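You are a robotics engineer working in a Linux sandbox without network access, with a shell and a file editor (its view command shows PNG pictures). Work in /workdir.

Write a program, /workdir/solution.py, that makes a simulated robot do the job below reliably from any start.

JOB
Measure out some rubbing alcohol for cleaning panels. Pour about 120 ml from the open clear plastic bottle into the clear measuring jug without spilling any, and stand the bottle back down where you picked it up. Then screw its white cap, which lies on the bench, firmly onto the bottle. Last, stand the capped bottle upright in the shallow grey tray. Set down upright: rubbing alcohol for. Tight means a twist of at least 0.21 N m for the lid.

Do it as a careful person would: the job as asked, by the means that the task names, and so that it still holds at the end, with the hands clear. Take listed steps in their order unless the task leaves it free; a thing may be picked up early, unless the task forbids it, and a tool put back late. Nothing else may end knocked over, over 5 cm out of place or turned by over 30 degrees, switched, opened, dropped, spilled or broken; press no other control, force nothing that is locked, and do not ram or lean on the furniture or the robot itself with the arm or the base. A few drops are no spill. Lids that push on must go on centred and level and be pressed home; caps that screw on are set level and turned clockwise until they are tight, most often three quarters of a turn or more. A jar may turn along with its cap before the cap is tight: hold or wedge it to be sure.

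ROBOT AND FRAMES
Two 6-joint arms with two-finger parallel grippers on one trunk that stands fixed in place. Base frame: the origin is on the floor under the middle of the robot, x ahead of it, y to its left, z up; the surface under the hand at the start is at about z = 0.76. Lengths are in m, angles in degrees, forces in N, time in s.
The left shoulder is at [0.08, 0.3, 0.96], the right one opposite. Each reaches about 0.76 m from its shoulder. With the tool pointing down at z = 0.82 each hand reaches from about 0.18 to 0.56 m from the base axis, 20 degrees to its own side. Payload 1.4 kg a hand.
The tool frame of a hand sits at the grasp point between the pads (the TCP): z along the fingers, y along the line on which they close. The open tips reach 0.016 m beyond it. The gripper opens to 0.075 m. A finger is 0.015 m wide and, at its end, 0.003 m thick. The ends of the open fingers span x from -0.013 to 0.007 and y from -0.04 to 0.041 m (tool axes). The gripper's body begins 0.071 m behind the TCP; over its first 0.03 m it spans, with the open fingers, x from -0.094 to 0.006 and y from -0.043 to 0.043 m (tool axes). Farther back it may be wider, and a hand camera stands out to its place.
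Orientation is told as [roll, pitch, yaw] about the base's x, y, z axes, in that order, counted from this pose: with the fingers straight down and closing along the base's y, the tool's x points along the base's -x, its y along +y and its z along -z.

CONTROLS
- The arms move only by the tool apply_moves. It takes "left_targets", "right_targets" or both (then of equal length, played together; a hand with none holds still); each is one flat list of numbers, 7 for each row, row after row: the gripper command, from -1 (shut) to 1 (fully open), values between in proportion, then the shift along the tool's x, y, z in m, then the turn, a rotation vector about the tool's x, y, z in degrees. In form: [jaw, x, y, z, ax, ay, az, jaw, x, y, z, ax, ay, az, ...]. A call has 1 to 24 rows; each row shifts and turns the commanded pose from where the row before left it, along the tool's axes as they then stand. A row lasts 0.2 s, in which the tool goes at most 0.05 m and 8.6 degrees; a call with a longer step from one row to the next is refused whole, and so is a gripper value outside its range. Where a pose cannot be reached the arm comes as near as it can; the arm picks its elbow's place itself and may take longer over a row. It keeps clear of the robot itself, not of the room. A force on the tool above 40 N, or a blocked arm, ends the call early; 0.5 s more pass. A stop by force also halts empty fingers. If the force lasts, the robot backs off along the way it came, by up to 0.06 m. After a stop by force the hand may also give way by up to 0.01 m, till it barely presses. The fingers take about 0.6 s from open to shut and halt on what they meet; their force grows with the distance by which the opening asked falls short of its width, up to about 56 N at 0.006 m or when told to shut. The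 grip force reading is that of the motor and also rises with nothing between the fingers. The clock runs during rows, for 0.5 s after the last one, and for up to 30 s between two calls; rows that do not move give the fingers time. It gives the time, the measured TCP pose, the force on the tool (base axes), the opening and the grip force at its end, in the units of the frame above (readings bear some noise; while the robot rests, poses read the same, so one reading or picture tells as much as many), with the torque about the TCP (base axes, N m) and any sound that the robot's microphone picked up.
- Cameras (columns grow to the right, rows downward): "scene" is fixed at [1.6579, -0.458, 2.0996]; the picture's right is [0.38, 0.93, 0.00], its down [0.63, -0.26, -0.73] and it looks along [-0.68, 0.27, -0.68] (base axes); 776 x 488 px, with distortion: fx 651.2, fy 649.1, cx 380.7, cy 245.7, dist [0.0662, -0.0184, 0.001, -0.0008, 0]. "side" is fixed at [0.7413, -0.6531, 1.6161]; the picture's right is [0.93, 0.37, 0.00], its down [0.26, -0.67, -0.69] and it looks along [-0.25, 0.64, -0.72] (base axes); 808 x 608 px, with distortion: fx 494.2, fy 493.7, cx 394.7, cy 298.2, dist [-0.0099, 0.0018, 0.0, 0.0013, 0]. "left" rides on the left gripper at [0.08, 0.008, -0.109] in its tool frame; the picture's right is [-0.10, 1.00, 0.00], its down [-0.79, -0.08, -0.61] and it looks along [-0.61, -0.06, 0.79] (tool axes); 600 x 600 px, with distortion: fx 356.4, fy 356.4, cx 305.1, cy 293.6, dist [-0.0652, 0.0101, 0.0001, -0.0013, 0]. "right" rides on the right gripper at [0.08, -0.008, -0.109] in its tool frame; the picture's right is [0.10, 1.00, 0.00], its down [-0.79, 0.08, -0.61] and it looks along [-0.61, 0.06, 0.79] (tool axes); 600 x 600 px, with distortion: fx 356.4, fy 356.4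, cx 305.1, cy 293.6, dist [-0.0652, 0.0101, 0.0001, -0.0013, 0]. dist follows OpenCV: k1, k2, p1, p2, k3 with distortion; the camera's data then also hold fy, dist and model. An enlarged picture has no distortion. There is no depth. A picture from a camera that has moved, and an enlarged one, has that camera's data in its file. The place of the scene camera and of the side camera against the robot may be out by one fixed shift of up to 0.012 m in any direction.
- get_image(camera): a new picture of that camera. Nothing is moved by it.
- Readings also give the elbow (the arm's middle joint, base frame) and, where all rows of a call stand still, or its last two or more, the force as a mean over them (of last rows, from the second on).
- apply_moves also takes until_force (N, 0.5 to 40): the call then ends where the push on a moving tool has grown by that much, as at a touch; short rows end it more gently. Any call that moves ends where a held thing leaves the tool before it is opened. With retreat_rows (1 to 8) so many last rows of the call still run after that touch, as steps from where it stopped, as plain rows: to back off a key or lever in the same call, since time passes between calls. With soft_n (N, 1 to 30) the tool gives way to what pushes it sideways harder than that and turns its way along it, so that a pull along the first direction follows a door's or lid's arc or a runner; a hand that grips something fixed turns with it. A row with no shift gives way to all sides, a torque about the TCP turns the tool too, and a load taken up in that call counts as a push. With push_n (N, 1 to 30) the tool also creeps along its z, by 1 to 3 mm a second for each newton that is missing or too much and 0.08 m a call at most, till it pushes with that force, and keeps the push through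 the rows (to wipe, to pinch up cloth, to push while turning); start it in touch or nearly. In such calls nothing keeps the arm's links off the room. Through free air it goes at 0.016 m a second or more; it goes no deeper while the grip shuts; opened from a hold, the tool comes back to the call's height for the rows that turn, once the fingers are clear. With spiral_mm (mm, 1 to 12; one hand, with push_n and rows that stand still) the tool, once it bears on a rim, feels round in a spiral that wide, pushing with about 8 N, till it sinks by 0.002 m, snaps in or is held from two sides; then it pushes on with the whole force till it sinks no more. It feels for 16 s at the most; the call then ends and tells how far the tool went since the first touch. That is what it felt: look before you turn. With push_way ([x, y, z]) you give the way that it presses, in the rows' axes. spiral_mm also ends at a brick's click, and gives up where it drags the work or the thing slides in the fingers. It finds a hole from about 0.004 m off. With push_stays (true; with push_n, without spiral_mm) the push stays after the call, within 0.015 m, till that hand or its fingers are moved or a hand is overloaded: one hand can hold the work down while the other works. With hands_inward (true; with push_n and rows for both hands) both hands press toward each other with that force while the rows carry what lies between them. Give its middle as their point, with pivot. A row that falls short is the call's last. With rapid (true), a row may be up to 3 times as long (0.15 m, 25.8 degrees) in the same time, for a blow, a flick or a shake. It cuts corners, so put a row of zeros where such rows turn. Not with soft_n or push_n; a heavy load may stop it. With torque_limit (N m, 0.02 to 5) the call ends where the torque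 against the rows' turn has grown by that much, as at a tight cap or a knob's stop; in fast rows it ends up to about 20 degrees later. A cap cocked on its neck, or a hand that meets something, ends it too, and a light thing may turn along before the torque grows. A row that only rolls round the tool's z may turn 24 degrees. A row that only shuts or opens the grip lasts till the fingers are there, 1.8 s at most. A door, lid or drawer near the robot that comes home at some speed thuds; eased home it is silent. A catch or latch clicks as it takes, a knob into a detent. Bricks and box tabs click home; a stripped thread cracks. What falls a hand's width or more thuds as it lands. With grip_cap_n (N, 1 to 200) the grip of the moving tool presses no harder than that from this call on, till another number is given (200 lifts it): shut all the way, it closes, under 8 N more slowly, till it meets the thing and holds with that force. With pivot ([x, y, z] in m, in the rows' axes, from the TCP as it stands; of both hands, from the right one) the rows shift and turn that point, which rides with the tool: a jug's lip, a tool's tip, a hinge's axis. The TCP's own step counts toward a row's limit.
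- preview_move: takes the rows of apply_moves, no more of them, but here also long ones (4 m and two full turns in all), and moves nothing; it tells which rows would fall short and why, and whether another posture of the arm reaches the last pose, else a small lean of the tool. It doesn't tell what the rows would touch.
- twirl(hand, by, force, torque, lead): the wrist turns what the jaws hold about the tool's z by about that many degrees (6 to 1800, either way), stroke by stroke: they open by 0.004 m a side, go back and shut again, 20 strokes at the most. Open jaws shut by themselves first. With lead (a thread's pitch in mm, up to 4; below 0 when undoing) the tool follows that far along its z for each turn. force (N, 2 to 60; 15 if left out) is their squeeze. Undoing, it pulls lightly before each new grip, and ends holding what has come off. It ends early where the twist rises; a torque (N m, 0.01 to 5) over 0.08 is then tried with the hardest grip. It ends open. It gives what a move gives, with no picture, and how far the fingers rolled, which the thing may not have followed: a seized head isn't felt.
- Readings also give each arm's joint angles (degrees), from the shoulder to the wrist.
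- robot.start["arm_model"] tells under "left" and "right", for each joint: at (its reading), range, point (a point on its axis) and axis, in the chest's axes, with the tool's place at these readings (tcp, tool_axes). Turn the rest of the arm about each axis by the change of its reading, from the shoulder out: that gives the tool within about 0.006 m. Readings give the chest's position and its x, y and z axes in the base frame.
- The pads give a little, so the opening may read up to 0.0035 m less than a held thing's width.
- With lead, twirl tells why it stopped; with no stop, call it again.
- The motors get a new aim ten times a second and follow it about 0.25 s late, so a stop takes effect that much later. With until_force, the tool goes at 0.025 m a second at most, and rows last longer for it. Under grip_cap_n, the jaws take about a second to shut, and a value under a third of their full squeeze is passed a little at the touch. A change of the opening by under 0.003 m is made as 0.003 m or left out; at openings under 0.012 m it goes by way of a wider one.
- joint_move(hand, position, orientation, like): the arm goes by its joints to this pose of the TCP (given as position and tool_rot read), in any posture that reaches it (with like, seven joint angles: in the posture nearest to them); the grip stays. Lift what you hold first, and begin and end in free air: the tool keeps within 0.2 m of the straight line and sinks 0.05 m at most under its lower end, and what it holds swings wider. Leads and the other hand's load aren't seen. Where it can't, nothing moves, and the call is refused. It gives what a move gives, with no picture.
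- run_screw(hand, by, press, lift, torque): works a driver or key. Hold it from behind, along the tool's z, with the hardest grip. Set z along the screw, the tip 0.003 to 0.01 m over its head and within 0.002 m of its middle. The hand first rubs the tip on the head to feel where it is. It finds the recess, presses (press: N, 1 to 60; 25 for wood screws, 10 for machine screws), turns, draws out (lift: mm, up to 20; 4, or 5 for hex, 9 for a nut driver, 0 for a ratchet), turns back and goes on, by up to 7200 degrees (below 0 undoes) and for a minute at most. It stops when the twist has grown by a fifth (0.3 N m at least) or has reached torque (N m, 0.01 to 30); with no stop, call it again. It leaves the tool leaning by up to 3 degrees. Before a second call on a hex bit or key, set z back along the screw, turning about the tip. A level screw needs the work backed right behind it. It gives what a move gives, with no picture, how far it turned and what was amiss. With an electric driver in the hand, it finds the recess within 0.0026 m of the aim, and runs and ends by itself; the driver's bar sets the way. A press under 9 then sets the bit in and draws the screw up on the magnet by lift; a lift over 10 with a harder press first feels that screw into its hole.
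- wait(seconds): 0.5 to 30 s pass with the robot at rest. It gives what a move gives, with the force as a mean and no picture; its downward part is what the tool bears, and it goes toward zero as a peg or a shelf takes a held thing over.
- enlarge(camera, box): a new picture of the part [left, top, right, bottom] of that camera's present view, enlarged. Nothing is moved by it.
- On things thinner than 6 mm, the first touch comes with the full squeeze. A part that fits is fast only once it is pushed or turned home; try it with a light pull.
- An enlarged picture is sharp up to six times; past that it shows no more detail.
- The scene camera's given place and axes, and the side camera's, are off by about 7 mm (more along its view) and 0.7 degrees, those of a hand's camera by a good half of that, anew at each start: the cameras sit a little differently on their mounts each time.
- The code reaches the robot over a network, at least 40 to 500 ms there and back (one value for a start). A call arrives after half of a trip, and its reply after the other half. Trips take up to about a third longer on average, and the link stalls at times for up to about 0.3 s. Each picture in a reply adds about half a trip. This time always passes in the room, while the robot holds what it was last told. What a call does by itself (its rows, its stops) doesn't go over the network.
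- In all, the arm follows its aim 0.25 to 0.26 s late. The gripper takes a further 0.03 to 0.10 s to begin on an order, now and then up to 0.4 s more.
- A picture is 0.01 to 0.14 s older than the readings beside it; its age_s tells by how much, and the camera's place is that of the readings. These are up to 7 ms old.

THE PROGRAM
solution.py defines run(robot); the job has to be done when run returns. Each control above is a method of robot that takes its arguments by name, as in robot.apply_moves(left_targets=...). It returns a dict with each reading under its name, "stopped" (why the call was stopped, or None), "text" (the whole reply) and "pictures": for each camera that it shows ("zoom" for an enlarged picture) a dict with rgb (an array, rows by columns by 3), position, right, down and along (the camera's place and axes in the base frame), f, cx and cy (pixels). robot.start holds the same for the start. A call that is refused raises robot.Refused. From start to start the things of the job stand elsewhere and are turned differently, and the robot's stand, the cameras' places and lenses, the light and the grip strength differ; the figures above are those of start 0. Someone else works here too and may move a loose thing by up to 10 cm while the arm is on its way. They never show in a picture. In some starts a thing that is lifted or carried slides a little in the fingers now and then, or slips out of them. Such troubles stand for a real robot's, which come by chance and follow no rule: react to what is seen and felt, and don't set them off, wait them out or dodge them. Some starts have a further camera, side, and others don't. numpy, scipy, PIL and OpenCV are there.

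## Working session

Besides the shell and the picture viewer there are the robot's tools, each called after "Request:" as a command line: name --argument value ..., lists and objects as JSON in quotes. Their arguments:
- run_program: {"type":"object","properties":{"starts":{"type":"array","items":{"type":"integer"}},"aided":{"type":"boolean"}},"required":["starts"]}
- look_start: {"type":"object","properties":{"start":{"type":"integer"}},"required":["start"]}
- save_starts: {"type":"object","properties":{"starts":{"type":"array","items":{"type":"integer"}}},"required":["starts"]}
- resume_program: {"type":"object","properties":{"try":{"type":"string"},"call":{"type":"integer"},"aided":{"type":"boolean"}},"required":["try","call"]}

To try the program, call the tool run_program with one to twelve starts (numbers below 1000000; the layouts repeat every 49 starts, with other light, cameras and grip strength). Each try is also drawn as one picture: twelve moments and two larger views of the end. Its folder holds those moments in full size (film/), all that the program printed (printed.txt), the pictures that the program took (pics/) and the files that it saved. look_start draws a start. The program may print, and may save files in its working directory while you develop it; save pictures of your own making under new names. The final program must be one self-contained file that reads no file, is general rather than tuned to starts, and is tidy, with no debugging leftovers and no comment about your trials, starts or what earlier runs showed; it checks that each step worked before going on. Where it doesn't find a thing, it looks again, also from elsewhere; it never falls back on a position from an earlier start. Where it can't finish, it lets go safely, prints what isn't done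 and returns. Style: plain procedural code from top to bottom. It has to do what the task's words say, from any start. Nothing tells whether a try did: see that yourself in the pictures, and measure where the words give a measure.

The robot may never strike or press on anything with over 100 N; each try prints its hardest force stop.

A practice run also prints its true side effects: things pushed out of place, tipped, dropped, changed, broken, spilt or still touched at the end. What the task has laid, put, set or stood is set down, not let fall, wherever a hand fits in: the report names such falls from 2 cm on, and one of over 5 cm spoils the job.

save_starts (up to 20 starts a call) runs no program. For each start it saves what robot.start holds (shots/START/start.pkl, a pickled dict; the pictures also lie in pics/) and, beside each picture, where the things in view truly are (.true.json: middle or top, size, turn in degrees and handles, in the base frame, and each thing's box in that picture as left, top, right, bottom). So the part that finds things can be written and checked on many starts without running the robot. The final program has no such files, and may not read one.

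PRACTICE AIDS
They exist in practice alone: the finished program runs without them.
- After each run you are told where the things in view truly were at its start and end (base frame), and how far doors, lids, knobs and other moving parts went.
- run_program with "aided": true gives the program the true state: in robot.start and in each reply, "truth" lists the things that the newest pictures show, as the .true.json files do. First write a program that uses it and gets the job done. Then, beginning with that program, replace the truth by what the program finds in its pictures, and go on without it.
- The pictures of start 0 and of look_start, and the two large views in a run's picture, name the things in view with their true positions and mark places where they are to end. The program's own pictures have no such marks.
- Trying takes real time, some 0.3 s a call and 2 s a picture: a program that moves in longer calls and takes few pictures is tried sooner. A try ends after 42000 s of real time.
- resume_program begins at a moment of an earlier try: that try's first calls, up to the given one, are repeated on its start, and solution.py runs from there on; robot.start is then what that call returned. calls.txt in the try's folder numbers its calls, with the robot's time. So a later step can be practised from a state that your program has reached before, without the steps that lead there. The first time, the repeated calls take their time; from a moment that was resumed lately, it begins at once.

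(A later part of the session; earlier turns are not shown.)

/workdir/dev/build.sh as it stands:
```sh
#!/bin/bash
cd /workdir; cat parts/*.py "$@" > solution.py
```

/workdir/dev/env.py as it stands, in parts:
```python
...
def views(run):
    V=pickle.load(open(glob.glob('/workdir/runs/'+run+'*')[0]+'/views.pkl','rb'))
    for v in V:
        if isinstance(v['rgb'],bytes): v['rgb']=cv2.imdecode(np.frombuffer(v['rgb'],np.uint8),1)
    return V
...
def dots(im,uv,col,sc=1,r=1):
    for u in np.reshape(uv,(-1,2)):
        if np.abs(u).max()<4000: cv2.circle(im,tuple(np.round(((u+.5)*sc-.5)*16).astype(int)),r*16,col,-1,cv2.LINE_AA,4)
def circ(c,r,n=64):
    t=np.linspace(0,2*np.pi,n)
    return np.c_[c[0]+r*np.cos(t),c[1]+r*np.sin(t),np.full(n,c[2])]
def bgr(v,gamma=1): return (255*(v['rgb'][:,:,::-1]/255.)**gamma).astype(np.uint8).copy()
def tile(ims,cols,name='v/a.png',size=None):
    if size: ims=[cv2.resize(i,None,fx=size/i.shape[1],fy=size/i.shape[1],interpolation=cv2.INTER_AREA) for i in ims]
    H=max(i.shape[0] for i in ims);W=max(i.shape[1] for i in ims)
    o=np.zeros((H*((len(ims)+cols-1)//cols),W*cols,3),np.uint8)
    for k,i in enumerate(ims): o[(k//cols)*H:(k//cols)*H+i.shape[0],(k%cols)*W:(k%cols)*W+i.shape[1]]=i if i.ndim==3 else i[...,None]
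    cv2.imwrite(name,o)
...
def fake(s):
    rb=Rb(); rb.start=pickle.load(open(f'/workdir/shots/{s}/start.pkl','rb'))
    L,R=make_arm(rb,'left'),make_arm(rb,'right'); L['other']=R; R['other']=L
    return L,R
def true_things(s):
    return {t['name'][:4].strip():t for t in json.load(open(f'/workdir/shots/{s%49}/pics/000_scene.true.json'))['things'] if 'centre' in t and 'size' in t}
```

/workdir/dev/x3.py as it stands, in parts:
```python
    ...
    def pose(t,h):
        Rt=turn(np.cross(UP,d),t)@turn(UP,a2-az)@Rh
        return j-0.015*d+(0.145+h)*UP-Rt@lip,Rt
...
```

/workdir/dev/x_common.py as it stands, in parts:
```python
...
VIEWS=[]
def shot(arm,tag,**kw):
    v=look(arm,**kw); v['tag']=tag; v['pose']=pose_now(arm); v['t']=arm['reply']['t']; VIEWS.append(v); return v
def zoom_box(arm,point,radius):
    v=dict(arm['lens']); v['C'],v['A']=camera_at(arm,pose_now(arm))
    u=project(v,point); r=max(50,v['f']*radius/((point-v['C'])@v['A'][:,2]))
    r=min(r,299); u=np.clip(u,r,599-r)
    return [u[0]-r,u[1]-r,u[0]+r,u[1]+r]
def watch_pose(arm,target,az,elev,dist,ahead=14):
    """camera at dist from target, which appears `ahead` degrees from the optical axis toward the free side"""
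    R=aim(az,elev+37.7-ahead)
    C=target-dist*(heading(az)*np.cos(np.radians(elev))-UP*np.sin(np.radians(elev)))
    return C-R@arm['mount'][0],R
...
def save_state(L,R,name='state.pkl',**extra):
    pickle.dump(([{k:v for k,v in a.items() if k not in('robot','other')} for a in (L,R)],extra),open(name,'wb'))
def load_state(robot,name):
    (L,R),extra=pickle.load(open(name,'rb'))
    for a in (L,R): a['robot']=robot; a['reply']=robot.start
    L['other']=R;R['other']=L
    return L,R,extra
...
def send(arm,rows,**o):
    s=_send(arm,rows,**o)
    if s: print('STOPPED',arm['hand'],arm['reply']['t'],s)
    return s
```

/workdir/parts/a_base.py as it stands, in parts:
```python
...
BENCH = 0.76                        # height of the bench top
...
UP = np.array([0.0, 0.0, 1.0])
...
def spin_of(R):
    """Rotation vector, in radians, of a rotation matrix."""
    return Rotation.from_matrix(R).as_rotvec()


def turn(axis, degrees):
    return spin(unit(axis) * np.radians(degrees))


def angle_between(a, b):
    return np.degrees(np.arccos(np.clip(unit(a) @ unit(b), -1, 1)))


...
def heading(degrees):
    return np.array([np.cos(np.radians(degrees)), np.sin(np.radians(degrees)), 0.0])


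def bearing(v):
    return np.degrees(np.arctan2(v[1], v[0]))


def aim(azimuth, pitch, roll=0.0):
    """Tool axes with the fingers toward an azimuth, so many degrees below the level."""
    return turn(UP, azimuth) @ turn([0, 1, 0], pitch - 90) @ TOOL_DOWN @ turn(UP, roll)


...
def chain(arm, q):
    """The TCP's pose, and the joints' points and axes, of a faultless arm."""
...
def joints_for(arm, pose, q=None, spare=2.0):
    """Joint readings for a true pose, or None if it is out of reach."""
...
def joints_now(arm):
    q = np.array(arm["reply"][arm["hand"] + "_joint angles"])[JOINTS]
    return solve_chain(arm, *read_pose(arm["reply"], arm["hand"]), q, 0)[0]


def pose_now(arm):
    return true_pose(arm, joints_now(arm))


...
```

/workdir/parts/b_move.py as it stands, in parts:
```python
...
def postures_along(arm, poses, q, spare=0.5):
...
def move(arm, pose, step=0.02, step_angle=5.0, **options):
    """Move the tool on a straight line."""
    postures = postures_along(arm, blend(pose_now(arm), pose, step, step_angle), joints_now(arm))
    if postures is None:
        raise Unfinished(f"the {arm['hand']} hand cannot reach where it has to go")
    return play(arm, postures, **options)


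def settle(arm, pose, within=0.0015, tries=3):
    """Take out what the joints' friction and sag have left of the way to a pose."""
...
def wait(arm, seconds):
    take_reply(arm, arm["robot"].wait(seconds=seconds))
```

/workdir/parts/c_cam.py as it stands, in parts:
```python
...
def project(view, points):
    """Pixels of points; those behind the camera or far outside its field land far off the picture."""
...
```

```bash
cd /workdir && cat dev/env.py dev/vw.py && ls runs/009_start0 runs/009_start0/film runs/009_start0/pics && cat runs/009_start0/calls.txt | cut -c1-150 | tail -60 && cat runs/009_start0/printed.txt | cut -c1-260
```

```text
import sys,glob,pickle,json,time,os
for f in sorted(glob.glob('/workdir/parts/*.py')): exec(compile(open(f).read(),f,'exec'))
np.set_printoptions(precision=4,suppress=True,linewidth=200)
def views(run):
    V=pickle.load(open(glob.glob('/workdir/runs/'+run+'*')[0]+'/views.pkl','rb'))
    for v in V:
        if isinstance(v['rgb'],bytes): v['rgb']=cv2.imdecode(np.frombuffer(v['rgb'],np.uint8),1)
    return V
def draw(im,uv,col,sc=1):
    if np.abs(uv).max()<4000: cv2.polylines(im,[np.round(((uv+.5)*sc-.5)*16).astype(np.int32)],False,col,1,cv2.LINE_AA,4)
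def dots(im,uv,col,sc=1,r=1):
    for u in np.reshape(uv,(-1,2)):
        if np.abs(u).max()<4000: cv2.circle(im,tuple(np.round(((u+.5)*sc-.5)*16).astype(int)),r*16,col,-1,cv2.LINE_AA,4)
def circ(c,r,n=64):
    t=np.linspace(0,2*np.pi,n)
    return np.c_[c[0]+r*np.cos(t),c[1]+r*np.sin(t),np.full(n,c[2])]
def bgr(v,gamma=1): return (255*(v['rgb'][:,:,::-1]/255.)**gamma).astype(np.uint8).copy()
def tile(ims,cols,name='v/a.png',size=None):
    if size: ims=[cv2.resize(i,None,fx=size/i.shape[1],fy=size/i.shape[1],interpolation=cv2.INTER_AREA) for i in ims]
    H=max(i.shape[0] for i in ims);W=max(i.shape[1] for i in ims)
    o=np.zeros((H*((len(ims)+cols-1)//cols),W*cols,3),np.uint8)
    for k,i in enumerate(ims): o[(k//cols)*H:(k//cols)*H+i.shape[0],(k%cols)*W:(k%cols)*W+i.shape[1]]=i if i.ndim==3 else i[...,None]
    cv2.imwrite(name,o)
class Rb: pass
def fake(s):
    rb=Rb(); rb.start=pickle.load(open(f'/workdir/shots/{s}/start.pkl','rb'))
    L,R=make_arm(rb,'left'),make_arm(rb,'right'); L['other']=R; R['other']=L
    return L,R
def true_things(s):
    return {t['name'][:4].strip():t for t in json.load(open(f'/workdir/shots/{s%49}/pics/000_scene.true.json'))['things'] if 'centre' in t and 'size' in t}
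#!/usr/bin/env python3
"""vw.py run cols size sel...   sel = tag or index or a:b"""
import sys,pickle,numpy as np,cv2,glob
run=glob.glob('runs/'+sys.argv[1]+'*')[0] if not sys.argv[1].endswith('.pkl') else None
V=pickle.load(open(run+'/views.pkl' if run else sys.argv[1],'rb')); cols=int(sys.argv[2]); S=int(sys.argv[3]); ims=[]
idx=[]
for s in sys.argv[4:]:
    if s.lstrip('-').isdigit(): idx.append(int(s))
    elif ':' in s: idx+=list(range(len(V)))[slice(*[int(a) if a else None for a in s.split(':')])]
    else: idx+=[i for i,v in enumerate(V) if v.get('tag')==s]
if not idx: print([(i,v.get('tag')) for i,v in enumerate(V)]); sys.exit()
for i in idx:
    v=V[i]; im=v['rgb']
    if isinstance(im,(bytes,)): im=cv2.imdecode(np.frombuffer(im,np.uint8),1)
    im=im[::-1,::-1,::-1].copy(); sc=S/im.shape[1]
    im=cv2.resize(im,None,fx=sc,fy=sc,interpolation=cv2.INTER_AREA if sc<1 else cv2.INTER_CUBIC)
    cv2.putText(im,f"{i} {v.get('tag')}",(5,15),0,0.5,(0,0,255),1); ims.append(im)
H=max(i.shape[0] for i in ims);W=max(i.shape[1] for i in ims)
o=np.zeros((H*((len(ims)+cols-1)//cols),W*cols,3),np.uint8)
for k,i in enumerate(ims): o[(k//cols)*H:(k//cols)*H+i.shape[0],(k%cols)*W:(k%cols)*W+i.shape[1]]=i
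cv2.imwrite('v/a.png',o)
runs/009_start0:
calls.txt
film
film.png
pics
printed.txt
solution.py
state.pkl
state2.pkl
views.pkl

runs/009_start0/film:
00_0s.png
01_12s.png
02_29s.png
03_40s.png
04_54s.png
05_76s.png
06_87s.png
07_104s.png
08_118s.png
09_132s.png
10_156s.png
11_169s.png

runs/009_start0/pics:
000_left.json
000_left.png
000_right.json
000_right.png
000_scene.json
000_scene.png
000_side.json
000_side.png
003_left.json
003_left.png
006_left.json
006_left.png
009_left.json
009_left.png
011_left.json
011_left.png
015_right.json
015_right.png
018_right.json
018_right.png
021_right.json
021_right.png
023_right.json
023_right.png
027_left.json
027_left.png
031_left.json
031_left.png
034_left.json
034_left.png
037_left.json
037_left.png
051_right.json
051_right.png
052_zoom.json
052_zoom.png
057_zoom.json
057_zoom.png
062_zoom.json
062_zoom.png
066_zoom.json
066_zoom.png
070_zoom.json
070_zoom.png
072_zoom.json
072_zoom.png
075_zoom.json
075_zoom.png
076_left.json
076_left.png
077_right.json
077_right.png
081_zoom.json
081_zoom.png
084_zoom.json
084_zoom.png
088_zoom.json
088_zoom.png
089_side.json
089_side.png
094_zoom.json
094_zoom.png
113_left.json
113_left.png
115_zoom.json
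115_zoom.png
117_left.json
117_left.png
118_zoom.json
118_zoom.png
121_left.json
121_left.png
122_zoom.json
122_zoom.png
124_left.json
124_left.png
125_zoom.json
125_zoom.png
41 72.4 s enlarge
42 76.2 s apply_moves
43 77.1 s apply_moves
44 81.0 s wait
45 81.3 s enlarge
46 83.5 s apply_moves
47 87.3 s wait
48 87.6 s enlarge
49 89.1 s apply_moves
50 93.0 s wait
51 93.3 s enlarge
52 94.6 s apply_moves
53 98.4 s wait
54 98.7 s enlarge
55 100.0 s apply_moves
56 100.3 s enlarge
57 104.2 s wait
58 104.6 s enlarge
59 105.0 s get_image
60 105.4 s get_image
61 106.7 s apply_moves
62 110.5 s wait
63 110.8 s enlarge
64 112.1 s apply_moves
65 115.9 s wait
66 116.2 s enlarge
67 117.5 s apply_moves
68 121.3 s wait
69 121.5 s enlarge
70 122.0 s get_image
71 125.1 s apply_moves
72 128.5 s apply_moves
73 130.3 s wait
74 130.6 s enlarge
75 131.8 s apply_moves
76 136.0 s apply_moves
77 139.4 s apply_moves
78 141.6 s apply_moves
79 142.6 s apply_moves
80 143.6 s apply_moves
81 144.7 s apply_moves
82 146.1 s apply_moves
83 147.5 s apply_moves
84 148.9 s apply_moves
85 150.3 s apply_moves
86 152.2 s apply_moves
87 154.1 s apply_moves
88 156.2 s apply_moves
89 156.5 s get_image
90 158.9 s apply_moves
91 159.2 s enlarge
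92 162.0 s apply_moves
93 162.3 s get_image
94 163.0 s enlarge
95 164.5 s apply_moves
96 164.9 s get_image
97 165.6 s enlarge
98 167.2 s apply_moves
99 167.5 s get_image
100 168.3 s enlarge
left True [ 0.1911 -0.0796  0.2817  1.6424  1.9179 -1.6525]
left True [ 0.1549  0.3505  0.2699  1.8546  1.8477 -1.6478]
left True [-0.327   0.4236  0.334   2.3184  1.7776 -2.0778]
left True [ 0.2443  1.2387  0.1202  1.3884  2.2526 -1.5579]
right True [-0.1877 -0.4721 -0.801  -5.0038 -0.4076  1.4365]
right True [-0.063   0.9359 -1.1788 -6.3099 -0.4643  1.7477]
right True [-0.8457  1.6768 -1.2533 -7.2913 -0.7192  0.8287]
right True [ 0.0412  0.913  -0.9297 -6.8853 -0.3571  1.7033]
in 44.7 l [0.4795 0.0816 0.8325] gap 0.0749 0.0 [-1.2, 1.5, 2.5] [-0.03, -0.08, -0.01] None ([0.474, 0.085, 0.839], 0, -140.0) ([0.48, -0.03, 0.768], 0, -90.0) []
shut 47.8 l [0.4794 0.0818 0.8307] gap 0.0582 21.7 [-1.3, 1.3, 1.8] [0.04, -0.03, 0.02] None ([0.474, 0.085, 0.839], 0, -140.0) ([0.48, -0.03, 0.768], 0, -90.0) []
lift 50.8 l [0.4707 0.0875 0.9064] gap 0.0582 21.0 [0.2, -0.5, -8.0] [-0.08, -0.13, 0.03] None ([0.464, 0.091, 0.914], 3, -139.0) ([0.48, -0.03, 0.768], 0, -90.0) []
lift 53.6 l [0.4706 0.0867 0.9064] gap 0.0582 21.1 [-0.4, 0.5, -4.3] [-0.04, -0.09, -0.04] None ([0.464, 0.091, 0.914], 2, -139.0) ([0.48, -0.03, 0.768], 0, -90.0) []
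over 61.3 l [0.5949 0.2562 0.9709] gap 0.0582 21.1 [2.3, 0.3, 0.1] [0.11, 0.1, 0.05] None ([0.588, 0.26, 0.977], 50, -117.0) ([0.48, -0.03, 0.768], 0, -90.0) []
over 64.3 l [0.5901 0.2558 0.966 ] gap 0.0582 21.0 [2.3, -0.2, -1.6] [0.03, 0.03, 0.06] None ([0.583, 0.26, 0.972], 50, -117.0) ([0.48, -0.03, 0.768], 0, -90.0) []
(array([0.4675, 0.1011, 0.901 ]), array([[-0.2866, -0.9163,  0.2797],
       [-0.6558,  0.4005,  0.64  ],
       [-0.6984,  0.    , -0.7157]]))
tilt 70 model 70.1 81.0 l [0.5917 0.239  0.9605] gap 0.0582 21.2 [-0.5, -0.1, 0.7] [0.06, 0.07, -0.05] None ([0.585, 0.245, 0.964], 70, -135.0) ([0.48, -0.03, 0.768], 0, -90.0) []
tilt 78 model 78.0 87.3 l [0.5919 0.2374 0.971 ] gap 0.0582 20.6 [0.3, 0.1, 0.1] [0.04, 0.05, -0.01] None ([0.586, 0.243, 0.974], 78, -147.0) ([0.48, -0.03, 0.768], 0, -90.0) []
tilt 80 model 80.1 93.0 l [0.5916 0.2369 0.9751] gap 0.0582 21.0 [1.1, -0.7, 0.0] [0.07, -0.01, 0.07] None ([0.585, 0.243, 0.978], 80, -152.0) ([0.48, -0.03, 0.768], 0, -90.0) []
tilt 82 model 82.0 98.4 l [0.5916 0.2361 0.9774] gap 0.0582 21.8 [-0.1, -0.1, -0.5] [0.08, 0.04, -0.02] None ([0.585, 0.243, 0.98], 82, -155.0) ([0.48, -0.03, 0.768], 0, -90.0) []
tilt 84 model 84.0 104.2 l [0.5917 0.2364 0.9803] gap 0.0582 21.4 [-2.4, -0.5, -0.3] [0.1, 0.1, 0.02] None ([0.585, 0.242, 0.983], 84, -159.0) ([0.48, -0.03, 0.768], 0, -90.0) []
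tilt 86 model 86.2 110.5 l [0.592  0.2351 0.9862] gap 0.0582 20.8 [1.1, -0.5, 0.6] [0.01, 0.1, 0.0] None ([0.586, 0.242, 0.988], 86, -165.0) ([0.48, -0.03, 0.768], 0, -90.0) []
tilt 88 model 87.7 115.9 l [0.5918 0.2354 0.9865] gap 0.0582 21.2 [-1.8, -0.7, 0.1] [0.07, 0.06, 0.06] None ([0.586, 0.241, 0.988], 88, -169.0) ([0.48, -0.03, 0.768], 0, -90.0) []
tilt 90 model 90.0 121.3 l [0.5919 0.2353 0.9912] gap 0.0582 20.8 [-0.6, 0.1, -0.7] [0.03, 0.1, 0.0] None ([0.586, 0.241, 0.993], 90, -175.0) ([0.48, -0.03, 0.768], 0, -90.0) []
above 144.7 l [0.4782 0.0823 0.842 ] gap 0.0579 20.6 [0.0, 0.4, -1.8] [-0.01, -0.11, -0.05] None ([0.473, 0.086, 0.849], 2, -139.0) ([0.48, -0.03, 0.768], 0, -90.0) []
down 146.1 l [0.478  0.0826 0.841 ] gap 0.0579 20.9 [-1.6, 0.9, 0.7] [0.03, 0.01, -0.01] None ([0.473, 0.087, 0.849], 2, -139.0) ([0.48, -0.03, 0.768], 0, -90.0) []
down 147.5 l [0.4769 0.0826 0.8353] gap 0.0579 21.0 [-2.0, 1.4, 0.5] [0.03, 0.08, -0.03] None ([0.472, 0.087, 0.843], 1, -139.0) ([0.48, -0.03, 0.768], 0, -90.0) []
down 148.9 l [0.4775 0.0825 0.8316] gap 0.0579 20.8 [-1.9, 2.2, 2.4] [0.1, 0.06, -0.02] None ([0.472, 0.087, 0.839], 1, -139.0) ([0.48, -0.03, 0.768], 0, -90.0) []
down 150.3 l [0.4795 0.0813 0.8312] gap 0.0579 20.7 [-3.0, 0.7, 1.9] [0.07, 0.07, -0.03] None ([0.474, 0.086, 0.839], 0, -139.0) ([0.48, -0.03, 0.768], 0, -90.0) []
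down 152.2 l [0.4814 0.0802 0.8314] gap 0.0579 22.1 [-2.7, 1.9, 3.3] [0.09, 0.04, 0.01] None ([0.477, 0.085, 0.84], 1, -139.0) ([0.48, -0.03, 0.768], 0, -90.0) []
open 154.1 l [0.4822 0.0798 0.8324] gap 0.0749 0.1 [-2.7, 2.2, 2.7] [0.1, 0.08, -0.02] None ([0.475, 0.085, 0.839], 0, -138.0) ([0.48, -0.03, 0.768], 0, -90.0) []
back 156.2 l [0.4202 0.1108 0.8385] gap 0.0749 0.1 [4.3, -1.7, -5.8] [-0.03, 0.01, -0.04] None ([0.475, 0.085, 0.839], 0, -138.0) ([0.48, -0.03, 0.768], 0, -90.0) []
```

View /workdir/start0/pics/000_side.png

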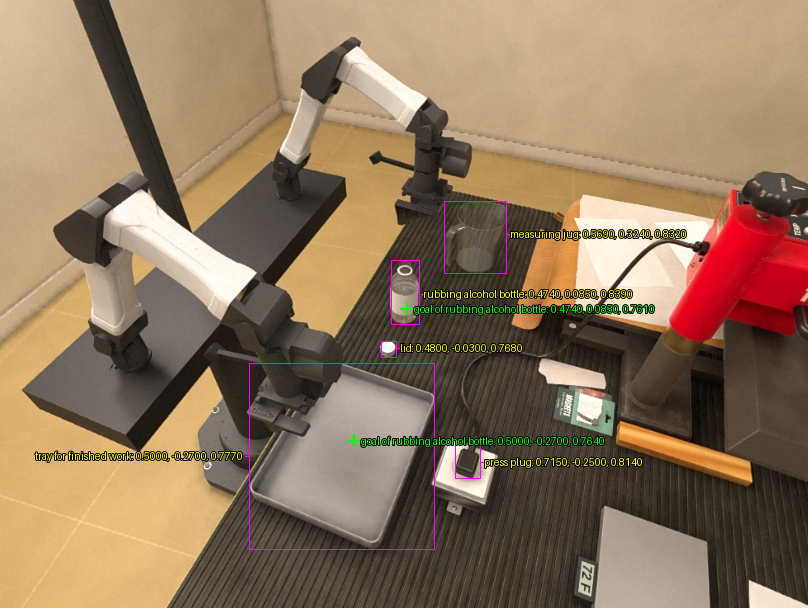

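```bash
cd /workdir && python3 dev/vw.py 009 4 400 && python3 dev/vw.py 009 4 450 flow pour watch 21 24 25 26 jz
```

```text
[(0, 'cal'), (1, 'cal'), (2, 'cal'), (3, 'cal'), (4, 'cal'), (5, 'cal'), (6, 'cal'), (7, 'cal'), (8, 'pre0'), (9, 'pre'), (10, 'in'), (11, 'held'), (12, 'watch'), (13, 'jug'), (14, 'jug'), (15, 'jug'), (16, 'jug'), (17, 'jug'), (18, 'flow'), (19, 'jug'), (20, 'pour'), (21, 'watch'), (22, 'jug'), (23, 'jug'), (24, 'jug'), (25, 'jug'), (26, 'after'), (27, 'b'), (28, 'jw'), (29, 'jz'), (30, 'jw'), (31, 'jz'), (32, 'jw'), (33, 'jz')]
```

View /workdir/v/a.png

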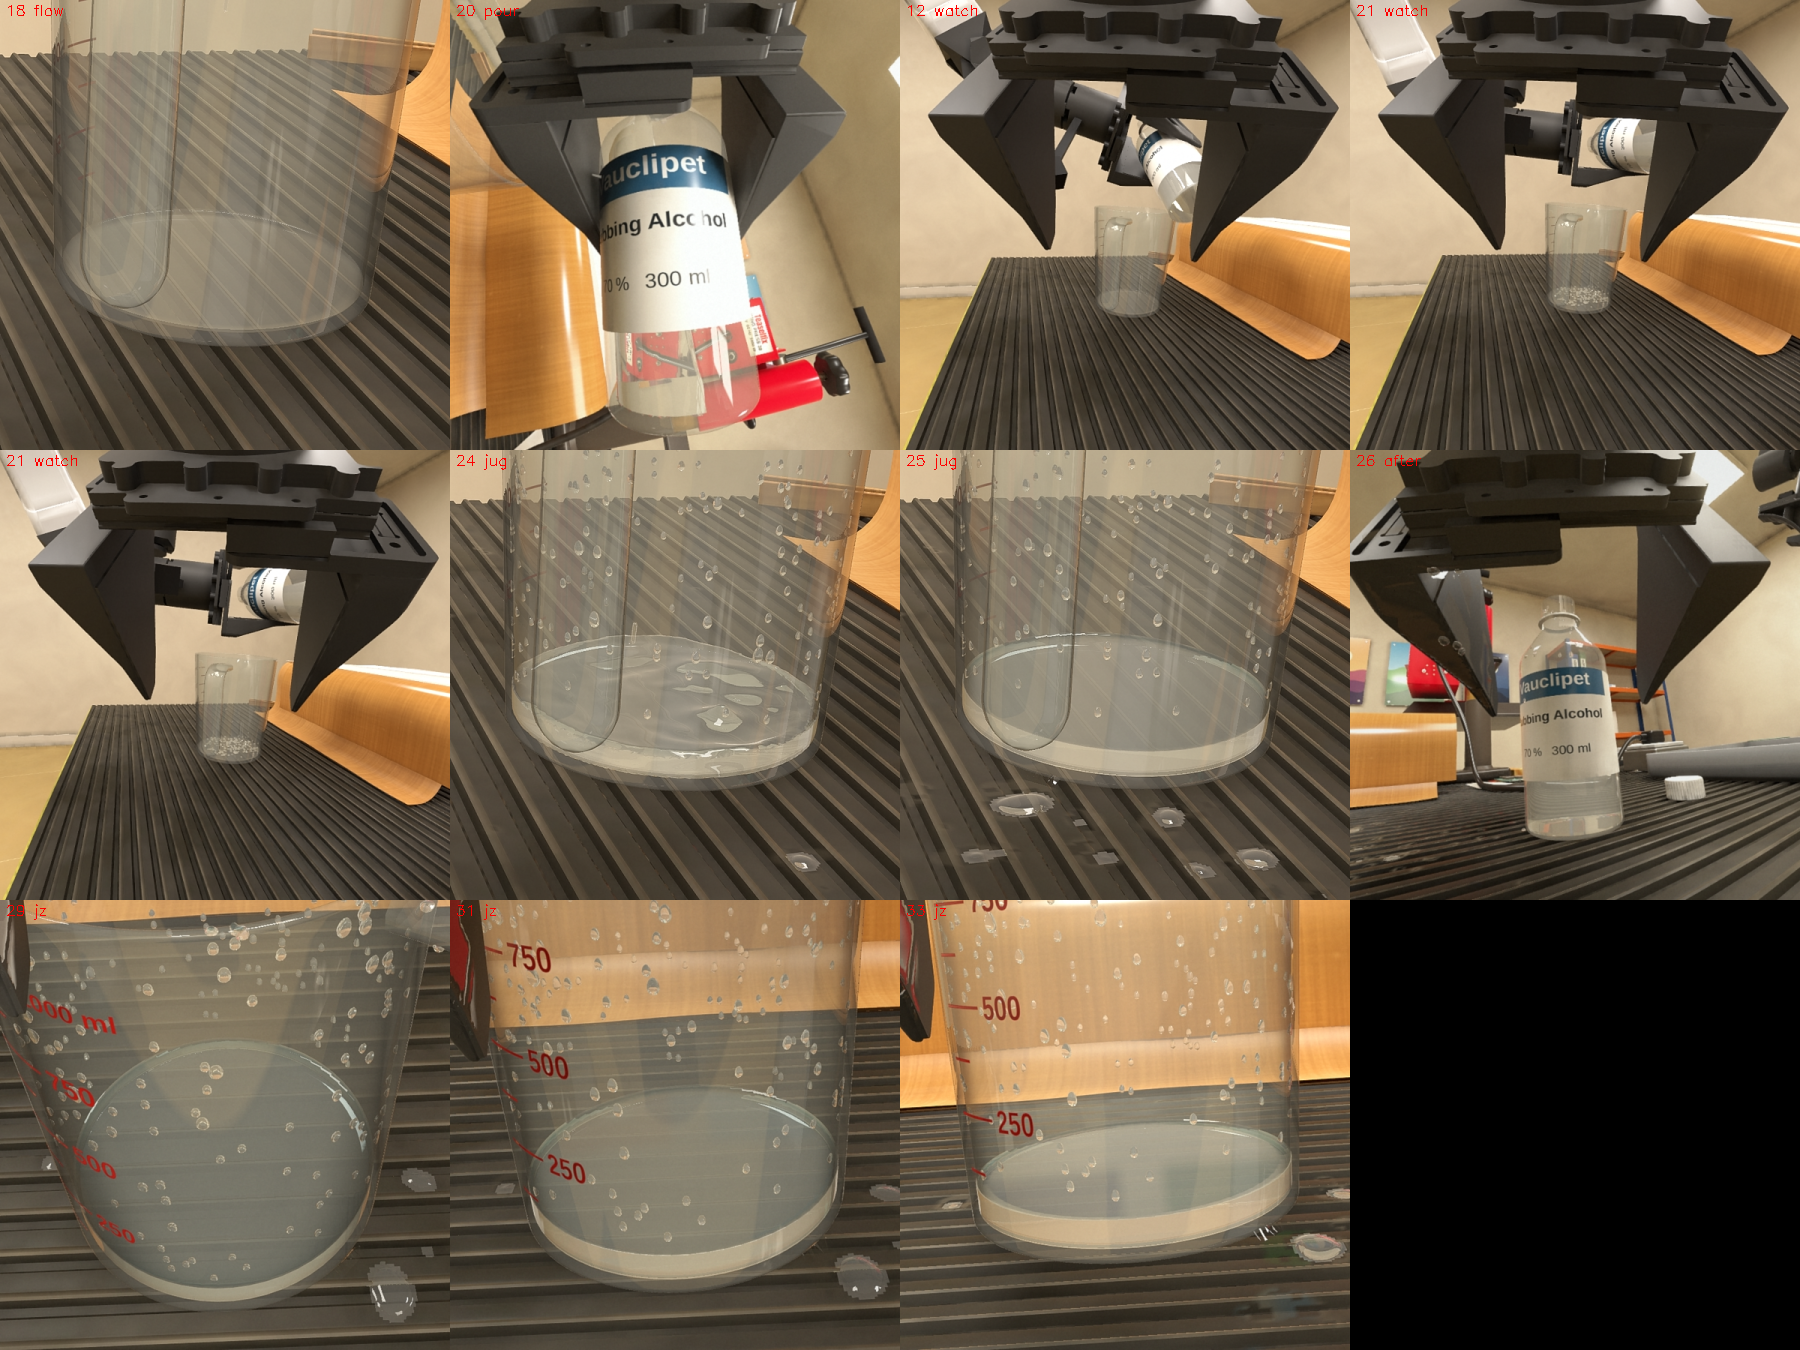

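```bash
cd /workdir && cat > parts/d_room.py <<'EOF'


# ---------------------------------------------------------------- room to move
# The robot's parts and what it holds are balls (x, y, z, radius). The things on the bench are
# upright cylinders and boxes.

def balls_between(a, b, radius, spacing=0.02):
    n = int(np.ceil(np.linalg.norm(np.subtract(b, a)) / spacing)) + 1
    return np.c_[np.linspace(a, b, n), np.full(n, radius)]


def hand_balls(opening):
    """The hand in its tool axes."""
    balls = [balls_between((-0.044, 0, -0.095), (-0.044, 0, -0.19), 0.029),
             balls_between((0.0, 0, -0.13), (0.07, 0, -0.122), 0.008),
             balls_between((0.087, -0.006, -0.119), (0.087, 0.006, -0.119), 0.021)]
    for y in (-0.031, 0.0, 0.031):
        balls.append(balls_between((-0.082, y, -0.078), (-0.006, y, -0.078), 0.014))
    for side in (-1, 1):
        for x, z, thick in ((-0.006, 0.014, 0.003), (-0.018, 0.0, 0.006), (-0.036, -0.02, 0.010),
                            (-0.055, -0.04, 0.019), (-0.081, -0.06, 0.028)):
            y = side * (opening + thick) / 2
            balls.append(balls_between((x, y, z), (0.007 - thick / 2, y, z), thick / 2 + 0.001, 0.012))
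    return np.vstack(balls)


def placed(balls, pose):
    return np.c_[pose[0] + balls[:, :3] @ pose[1].T, balls[:, 3]]
EOF
cat > dev/t_pour.py <<'EOF'
exec(open('/workdir/dev/env.py').read())
L,R=fake(0)
def bottle_balls():
    return np.vstack([balls_between((0,0,.025),(0,0,.11),.0315,.01),balls_between((0,0,.13),(0,0,.15),.016,.01),np.c_[circ((0,0,.004),.027,12),np.full(12,.004)]])
def clear(balls,j,yaw):
    d=balls[:,:3]-j; r=np.hypot(d[:,0],d[:,1])
    c=np.hypot(np.maximum(r-.060,0),np.maximum(d[:,2]-.146,0))-balls[:,3]
    h=heading(yaw); u=d@h; v=d@np.cross(UP,h)
    c2=np.sqrt(np.maximum(np.abs(u-.075)-.03,0)**2+np.maximum(np.abs(v)-.01,0)**2+np.maximum(d[:,2]-.135,0)**2)-balls[:,3]
    return min(c.min(),c2.min())
if __name__=='__main__':
  for p0 in (10,22,35):
    for psi in (30,45,55,65,90):
        Rh=aim(0,p0); g=np.array([.006,0,.072]); out=[]
        B=np.vstack([placed(hand_balls(.06),(g,Rh)),bottle_balls()]); B[:,2]-=.158
        for T in (60,70,80,90,100,110):
            Rt=turn([0,1,0],T)@turn(UP,-psi)
            for h in np.arange(0,.2,.001):
                if min(clear(placed(B,(np.array([.015,0,.145+h]),Rt)),np.zeros(3),y) for y in (150,180,210,240,270))>.010: break
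            out.append(h)
        print(p0,psi,np.array(out))
  for s in range(49):
    t=true_things(s); j=np.array(t['meas']['centre'])-0.016*heading(t['meas']['yaw']); j[2]=BENCH
    res=[]
    for arm in (L,R):
      a2=bearing(j-[.06,.3*arm['side'],0])
      for sg in (1,-1):
        ok=[]
        for dd in range(30,150,15):
            d=heading(a2+sg*dd); q=None; Rh=aim(0,22); lip=Rh.T@np.array([-.006,0,.086]); good=True
            for T,h in ((0,.175),(30,.15),(60,.09),(80,.06),(95,.043),(110,.035)):
                Rt=turn(np.cross(UP,d),T)@turn(UP,bearing(d)-sg*48)@Rh
                q=joints_for(arm,(j+.015*d+(.145+h)*UP-Rt@lip,Rt),q,6)
                if q is None: good=False;break
            if good: ok.append(dd)
        res.append((min(ok),max(ok)) if ok else None)
    print(s,j[:2],res)
EOF
python3 dev/t_pour.py
```

```text
10 30 [0.105 0.077 0.061 0.043 0.035 0.027]
10 45 [0.104 0.079 0.065 0.048 0.035 0.031]
10 55 [0.104 0.08  0.066 0.049 0.041 0.041]
10 65 [0.105 0.08  0.065 0.05  0.05  0.05 ]
10 90 [0.105 0.091 0.08  0.071 0.071 0.069]
22 30 [0.105 0.077 0.061 0.043 0.035 0.035]
22 45 [0.104 0.078 0.065 0.048 0.046 0.047]
22 55 [0.104 0.08  0.066 0.051 0.053 0.054]
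22 65 [0.105 0.08  0.065 0.058 0.06  0.06 ]
22 90 [0.105 0.087 0.08  0.071 0.072 0.072]
35 30 [0.105 0.077 0.059 0.051 0.054 0.055]
35 45 [0.104 0.079 0.064 0.06  0.062 0.063]
35 55 [0.104 0.08  0.065 0.064 0.066 0.067]
35 65 [0.105 0.08  0.065 0.068 0.07  0.07 ]
35 90 [0.105 0.084 0.078 0.071 0.072 0.073]
0 [0.5784 0.3369] [(60, 90), (60, 90), None, None]
1 [0.5362 0.3171] [(60, 90), (60, 90), None, None]
2 [0.45   0.2026] [(45, 90), (45, 90), (75, 90), (75, 90)]
3 [0.5213 0.2663] [(60, 90), (60, 90), None, None]
4 [0.5006 0.1709] [(60, 90), (60, 90), None, None]
5 [0.475  0.2542] [(45, 90), (45, 90), None, None]
6 [0.4642 0.1631] [(45, 90), (45, 90), (75, 90), (75, 90)]
7 [0.495  0.4304] [(60, 90), (60, 90), None, None]
8 [0.507 0.311] [(45, 90), (45, 90), None, None]
9 [0.512  0.4362] [(60, 90), (60, 90), None, None]
10 [0.4062 0.144 ] [(45, 90), (45, 90), (60, 90), (60, 90)]
11 [0.5727 0.2783] [(60, 90), (60, 90), None, None]
12 [0.4621 0.1385] [(45, 90), (45, 90), (75, 90), (75, 90)]
13 [0.4965 0.2116] [(45, 90), (45, 90), None, None]
14 [0.4454 0.2773] [(45, 90), (45, 90), None, None]
15 [0.4997 0.4163] [(60, 90), (60, 90), None, None]
16 [0.519  0.3173] [(60, 90), (60, 90), None, None]
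17 [0.4793 0.2163] [(45, 90), (45, 90), None, None]
18 [0.392  0.1788] [(45, 90), (45, 90), (60, 90), (60, 90)]
19 [0.3815 0.1229] [(45, 90), (45, 90), (60, 90), (60, 90)]
20 [0.4674 0.163 ] [(45, 90), (45, 90), (75, 90), (75, 90)]
21 [0.5262 0.2039] [(60, 90), (60, 90), None, None]
22 [0.373  0.2261] [(45, 105), (45, 105), (75, 90), (75, 90)]
23 [0.4288 0.23  ] [(45, 90), (45, 90), None, None]
24 [0.3859 0.1895] [(45, 90), (45, 90), (75, 90), (75, 90)]
25 [0.4961 0.4065] [(45, 90), (45, 90), None, None]
26 [0.5301 0.1295] [(60, 90), (60, 90), (75, 90), (75, 90)]
27 [0.5041 0.3067] [(45, 90), (45, 90), None, None]
28 [0.5116 0.3816] [(60, 90), (60, 90), None, None]
29 [0.4419 0.2165] [(45, 90), (45, 90), (75, 75), (75, 75)]
30 [0.6056 0.185 ] [(60, 90), (60, 90), None, None]
31 [0.4316 0.4425] [(45, 90), (45, 90), None, None]
32 [0.4942 0.1921] [(45, 90), (45, 90), None, None]
33 [0.5609 0.2798] [(60, 90), (60, 90), None, None]
34 [0.5193 0.2451] [(60, 90), (60, 90), None, None]
35 [0.5858 0.035 ] [(75, 90), (75, 90), (75, 90), (75, 90)]
36 [0.442  0.2429] [(45, 90), (45, 90), None, None]
37 [0.5464 0.3674] [(60, 90), (60, 90), None, None]
38 [0.489  0.2925] [(45, 90), (45, 90), None, None]
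39 [0.4729 0.2059] [(45, 90), (45, 90), None, None]
40 [0.4495 0.1712] [(45, 90), (45, 90), (75, 90), (75, 90)]
41 [0.4299 0.1615] [(45, 90), (45, 90), (75, 90), (75, 90)]
42 [0.5519 0.3563] [(60, 90), (60, 90), None, None]
43 [0.5114 0.2175] [(60, 90), (60, 90), None, None]
44 [0.5492 0.2882] [(60, 90), (60, 90), None, None]
45 [0.493  0.1613] [(60, 90), (60, 90), (75, 90), (75, 90)]
46 [0.4241 0.25  ] [(45, 90), (45, 90), None, None]
47 [0.4862 0.1964] [(45, 90), (45, 90), None, None]
48 [0.5281 0.2961] [(60, 90), (60, 90), None, None]
```

```bash
cd /workdir
cat > dev/x5.py <<'EOF'
def run(robot):
  L,R,_=load_state(robot,'/workdir/runs/009_start0/state.pkl')
  V=pickle.load(open('/workdir/runs/009_start0/views.pkl','rb'))
  try:
    b=np.array([.474,.085,.839]); j=np.array([.5784,.3369,BENCH]); az=bearing(b-[.06,.3,0])
    p,Rh=V[11]['pose']; lip=Rh.T@(np.r_[b[:2],BENCH+.158]-p); ax=Rh.T@UP
    a2=bearing(j-[.06,.3,0]); d=heading(a2-75); psi=-42
    def pose(t):
        h=np.interp(t,[0,30,60,70,80,90,110],[.18,.16,.107,.081,.067,.051,.046])
        Rt=turn(np.cross(UP,d),t)@turn(UP,bearing(d)-psi-az)@Rh
        return j+0.012*d+(0.145+h)*UP-Rt@lip,Rt
    now=[0]
    def tilt(t,rate):
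        n=max(1,int(np.ceil(abs(t-now[0])/rate/0.2)))
        poses=[pose(x) for x in np.linspace(now[0],t,n+1)]; now[0]=t
        qs=postures_along(L,poses,joints_now(L)); rows=[]
        for a,c in zip(qs,qs[1:]):
            (p0,R0),(p1,R1)=chain(L,a)[:2],chain(L,c)[:2]
            rows.append([-1,*(R0.T@(p1-p0)),*np.degrees(spin_of(R0.T@R1))])
        send(L,rows)
    def rep(tag):
        P=pose_now(L); print(tag,L['reply']['t'],'tilt %.1f'%angle_between(P[1]@ax,UP),'lip',P[0]+P[1]@lip-j-[0,0,.145],time.time()-t0)
    t0=time.time()
    P=pose_now(L); move(L,(P[0]+0.04*UP,P[1])); move(L,pose(0),0.015,4); settle(L,pose(0),0.003); rep('up')
    W=next(W for W in (watch_pose(R,j+0.02*UP,bearing(j-[.3,-.3,0]),20,dd,29) for dd in np.arange(.42,.8,.02)) if joints_for(R,W) is not None); move(R,W); wait(R,1)
    box=zoom_box(R,j+0.025*UP,0.075); box2=zoom_box(R,j+0.185*UP-0.02*d,0.075)
    tilt(60,20); settle(L,pose(60),0.003,2); tilt(72,10); rep('72'); shot(R,'watch',level=False); shot(R,'lip',box=box2)
    save_state(L,R)
    tilt(92,14); rep('92'); shot(R,'lip',box=box2); shot(R,'jug',box=box); shot(R,'lip',box=box2)
    tilt(97,10); rep('97'); shot(R,'lip',box=box2); shot(R,'jug',box=box); shot(R,'lip',box=box2); shot(R,'jug',box=box)
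    tilt(45,35); rep('45'); shot(R,'lip',box=box2); tilt(0,30); wait(L,1); rep('0'); shot(R,'watch',level=False); shot(R,'jug',box=box); shot(L,'held',level=False)
    shot(R,'bottle',box=zoom_box(R,j+0.24*UP,0.09))
  finally:
    pickle.dump(VIEWS,open('views.pkl','wb'))
EOF
dev/build.sh dev/x_common.py dev/x5.py
```

```text
(no output)
```

Request:
resume_program --try "runs/009_start0" --call 41 --aided true

```text
start 0: the program ran to its end; ended at 107 s after 28 calls; force stops 0; side effects: alcohol bottle is still touched; picture: runs/010_start0/film.png
truly, at the start (base frame, m): rubbing alcohol bottle middle [0.474, 0.085, 0.839], turned -140.0 degrees; measuring jug middle [0.569, 0.324, 0.832], turned -126.0 degrees; tray for finished work top [0.5, -0.27, 0.764], turned -90.0 degrees; tray for finished work middle [0.5, -0.27, 0.777], turned -90.0 degrees; lid middle [0.48, -0.03, 0.768], turned -90.0 degrees; press plug middle [0.715, -0.25, 0.814], turned -180.0 degrees
truly, at the end (base frame, m): rubbing alcohol bottle middle [0.582, 0.325, 0.997], turned -141.0 degrees; measuring jug middle [0.569, 0.324, 0.832], turned -126.0 degrees; tray for finished work top [0.5, -0.27, 0.764], turned -90.0 degrees; lid middle [0.48, -0.03, 0.768], turned -90.0 degrees; dog transfer middle [0.904, 0.348, 0.887], its own corners [[0.789, 0.43, 0.89], [0.876, 0.209, 0.887], [1.019, 0.265, 0.887], [0.933, 0.486, 0.887]], 100% lying open; press cord middle [0.788, 0.034, 0.855]; long non-stick sheet middle [0.92, 0.338, 0.862], its own corners [[0.716, 0.53, 0.764], [0.716, 0.146, 0.764], [1.183, 0.146, 0.886], [1.183, 0.53, 0.884]], 85% lying open; short non-stick sheet middle [0.942, 0.311, 0.874], its own corners [[0.769, 0.503,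 0.78], [0.769, 0.119, 0.78], [1.186, 0.119, 0.886], [1.186, 0.503, 0.886]], 86% lying open; tongs arm middle [0.804, 0.568, 0.767], turned to 0.0 degrees (shut -6.0, open 0.0); tray for finished work middle [0.5, -0.27, 0.777], turned -90.0 degrees; bamboo tongs middle [0.81, 0.577, 0.767], turned 147.0 degrees; torn paper scrap middle [0.869, 0.054, 0.76], its own corners [[0.798, 0.078, 0.76], [0.821, 0.014, 0.76], [0.933, 0.044, 0.76], [0.928, 0.082, 0.76]], 100% lying open; butcher paper middle [1.01, 0.351, 0.887], its own corners [[0.798, 0.547, 0.888], [0.829, 0.119, 0.889], [1.206, 0.158, 0.887], [1.196, 0.581, 0.873]], 100% lying open; press plug middle [0.715, -0.25, 0.814], turned -180.0 degrees
truly, parts that move: tongs arm turns from -6 (shut) to 0 (open) degrees: 0 at the start, 0 to 0 on the way, 0 at the end
up 78.9 tilt 0.3 lip [ 0.0043 -0.0112  0.1816] 13.573250532150269
72 90.1 tilt 71.6 lip [ 0.0027 -0.0123  0.0754] 38.92209601402283
92 93.3 tilt 91.6 lip [ 0.0035 -0.0115  0.047 ] 129.47264575958252
97 96.0 tilt 96.8 lip [ 0.0037 -0.0099  0.0465] 412.0927093029022
45 100.2 tilt 46.2 lip [ 0.0045 -0.0127  0.1239] 798.2506663799286
0 104.8 tilt 1.7 lip [ 0.0072 -0.0118  0.1703] 814.9566974639893
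```

```bash
cd /workdir && python3 dev/vw.py 010 5 380 0: && cat runs/010_start0/calls.txt | tail -30
```

```text
40 71.7 s get_image
41 72.4 s enlarge
42 74.0 s apply_moves
43 77.8 s apply_moves
44 78.9 s apply_moves
45 80.5 s apply_moves
46 82.2 s wait
47 86.0 s apply_moves
48 87.0 s apply_moves
49 88.1 s apply_moves
50 90.1 s apply_moves
51 90.4 s get_image
52 90.8 s enlarge
53 93.3 s apply_moves
54 93.6 s enlarge
55 94.0 s enlarge
56 94.4 s enlarge
57 96.0 s apply_moves
58 96.3 s enlarge
59 96.8 s enlarge
60 97.2 s enlarge
61 97.6 s enlarge
62 100.2 s apply_moves
63 100.4 s enlarge
64 103.0 s apply_moves
65 104.8 s wait
66 105.1 s get_image
67 105.5 s enlarge
68 105.9 s get_image
69 106.4 s enlarge
```

View /workdir/v/a.png

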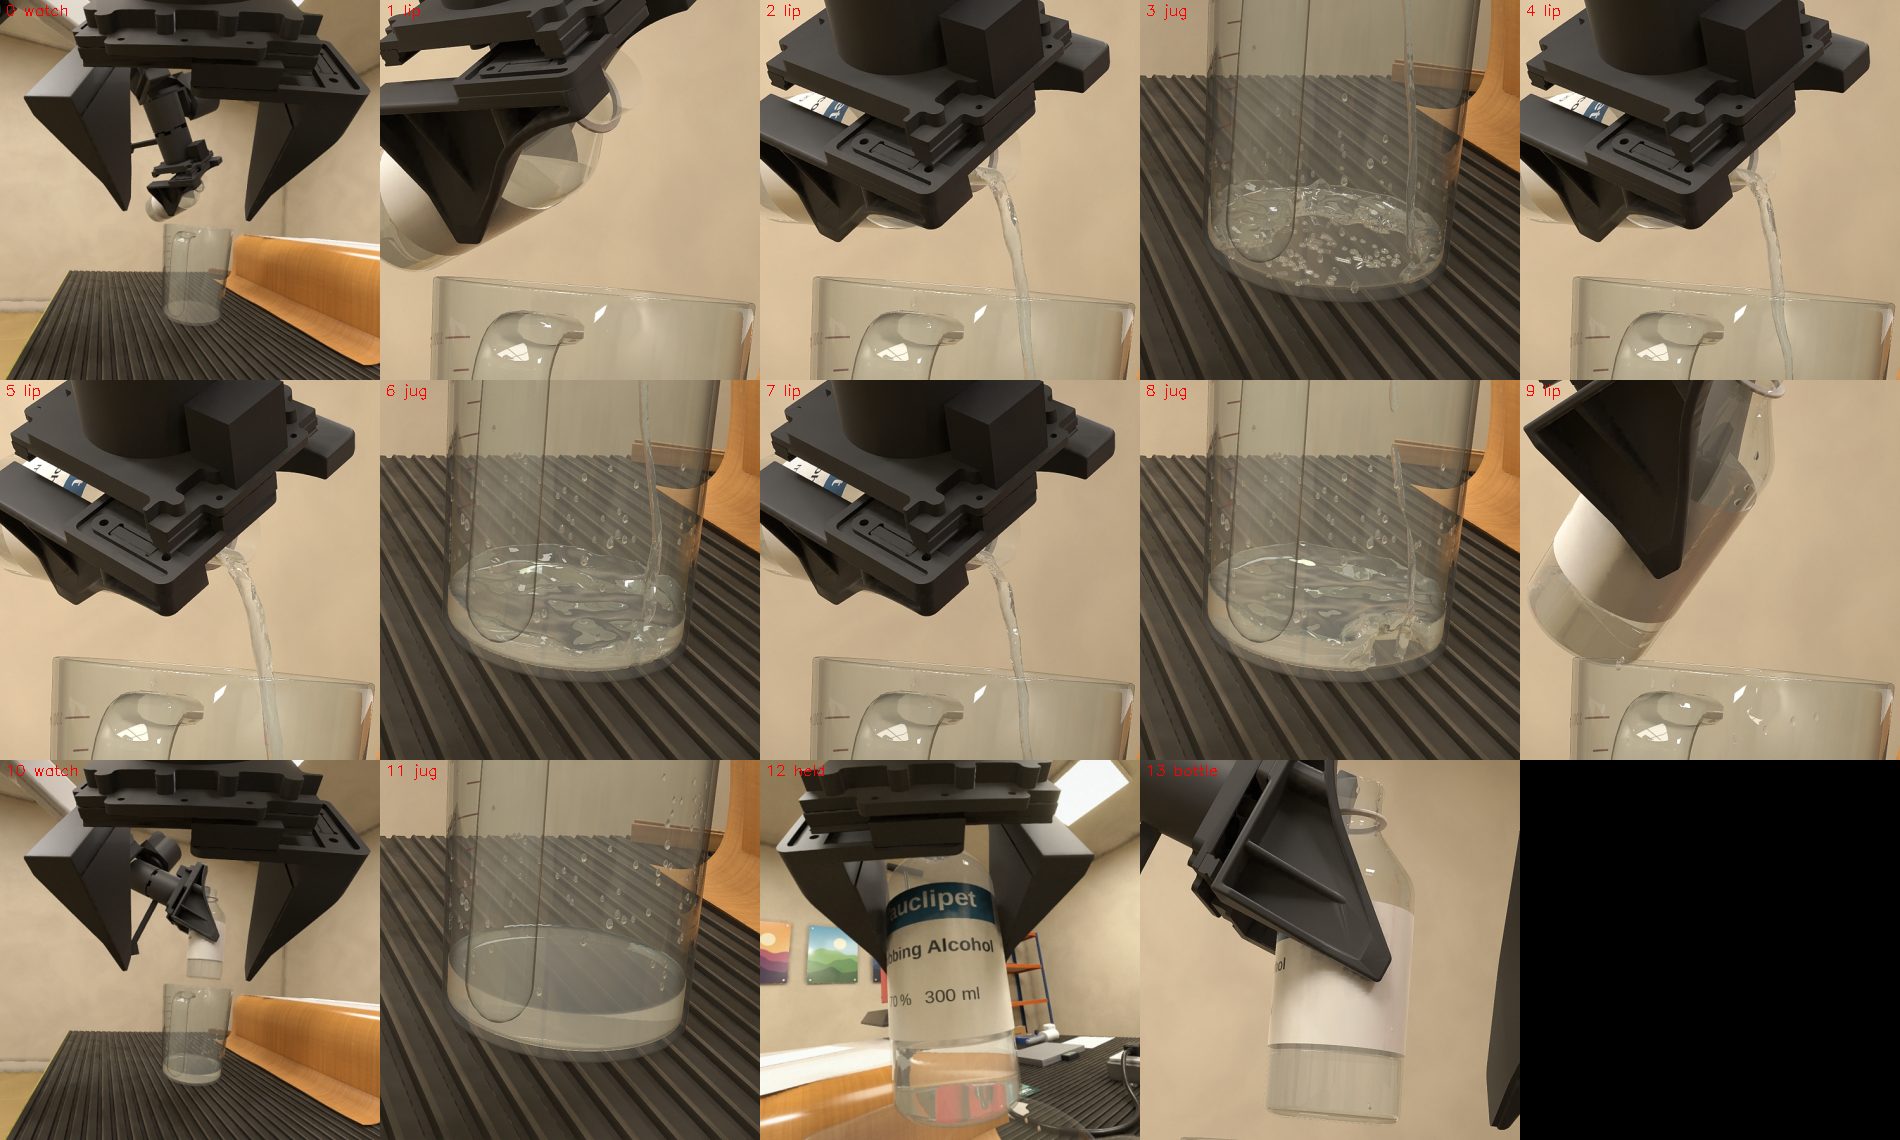

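```bash
cd /workdir
cat > dev/t_jug.py <<'EOF'
exec(open('/workdir/dev/env.py').read())
V=views('009'); V2=views('010')
j=np.array([.569,.324,BENCH])-0.016*heading(-126)
ims=[]
for v in (V[32],V[33],V[30],V[31],V[28],V2[0]):
    sc=1.5
    im=cv2.resize(bgr(v),None,fx=sc,fy=sc,interpolation=cv2.INTER_CUBIC)
    for z,r in ((0,.047),(.145,.058)):
        dots(im,project(v,circ(j+z*UP,r,40)),(0,255,0),sc)
    ims.append(im[::-1,::-1])
tile(ims,3,size=660)
EOF
python3 dev/t_jug.py
```

```text
(no output)
```

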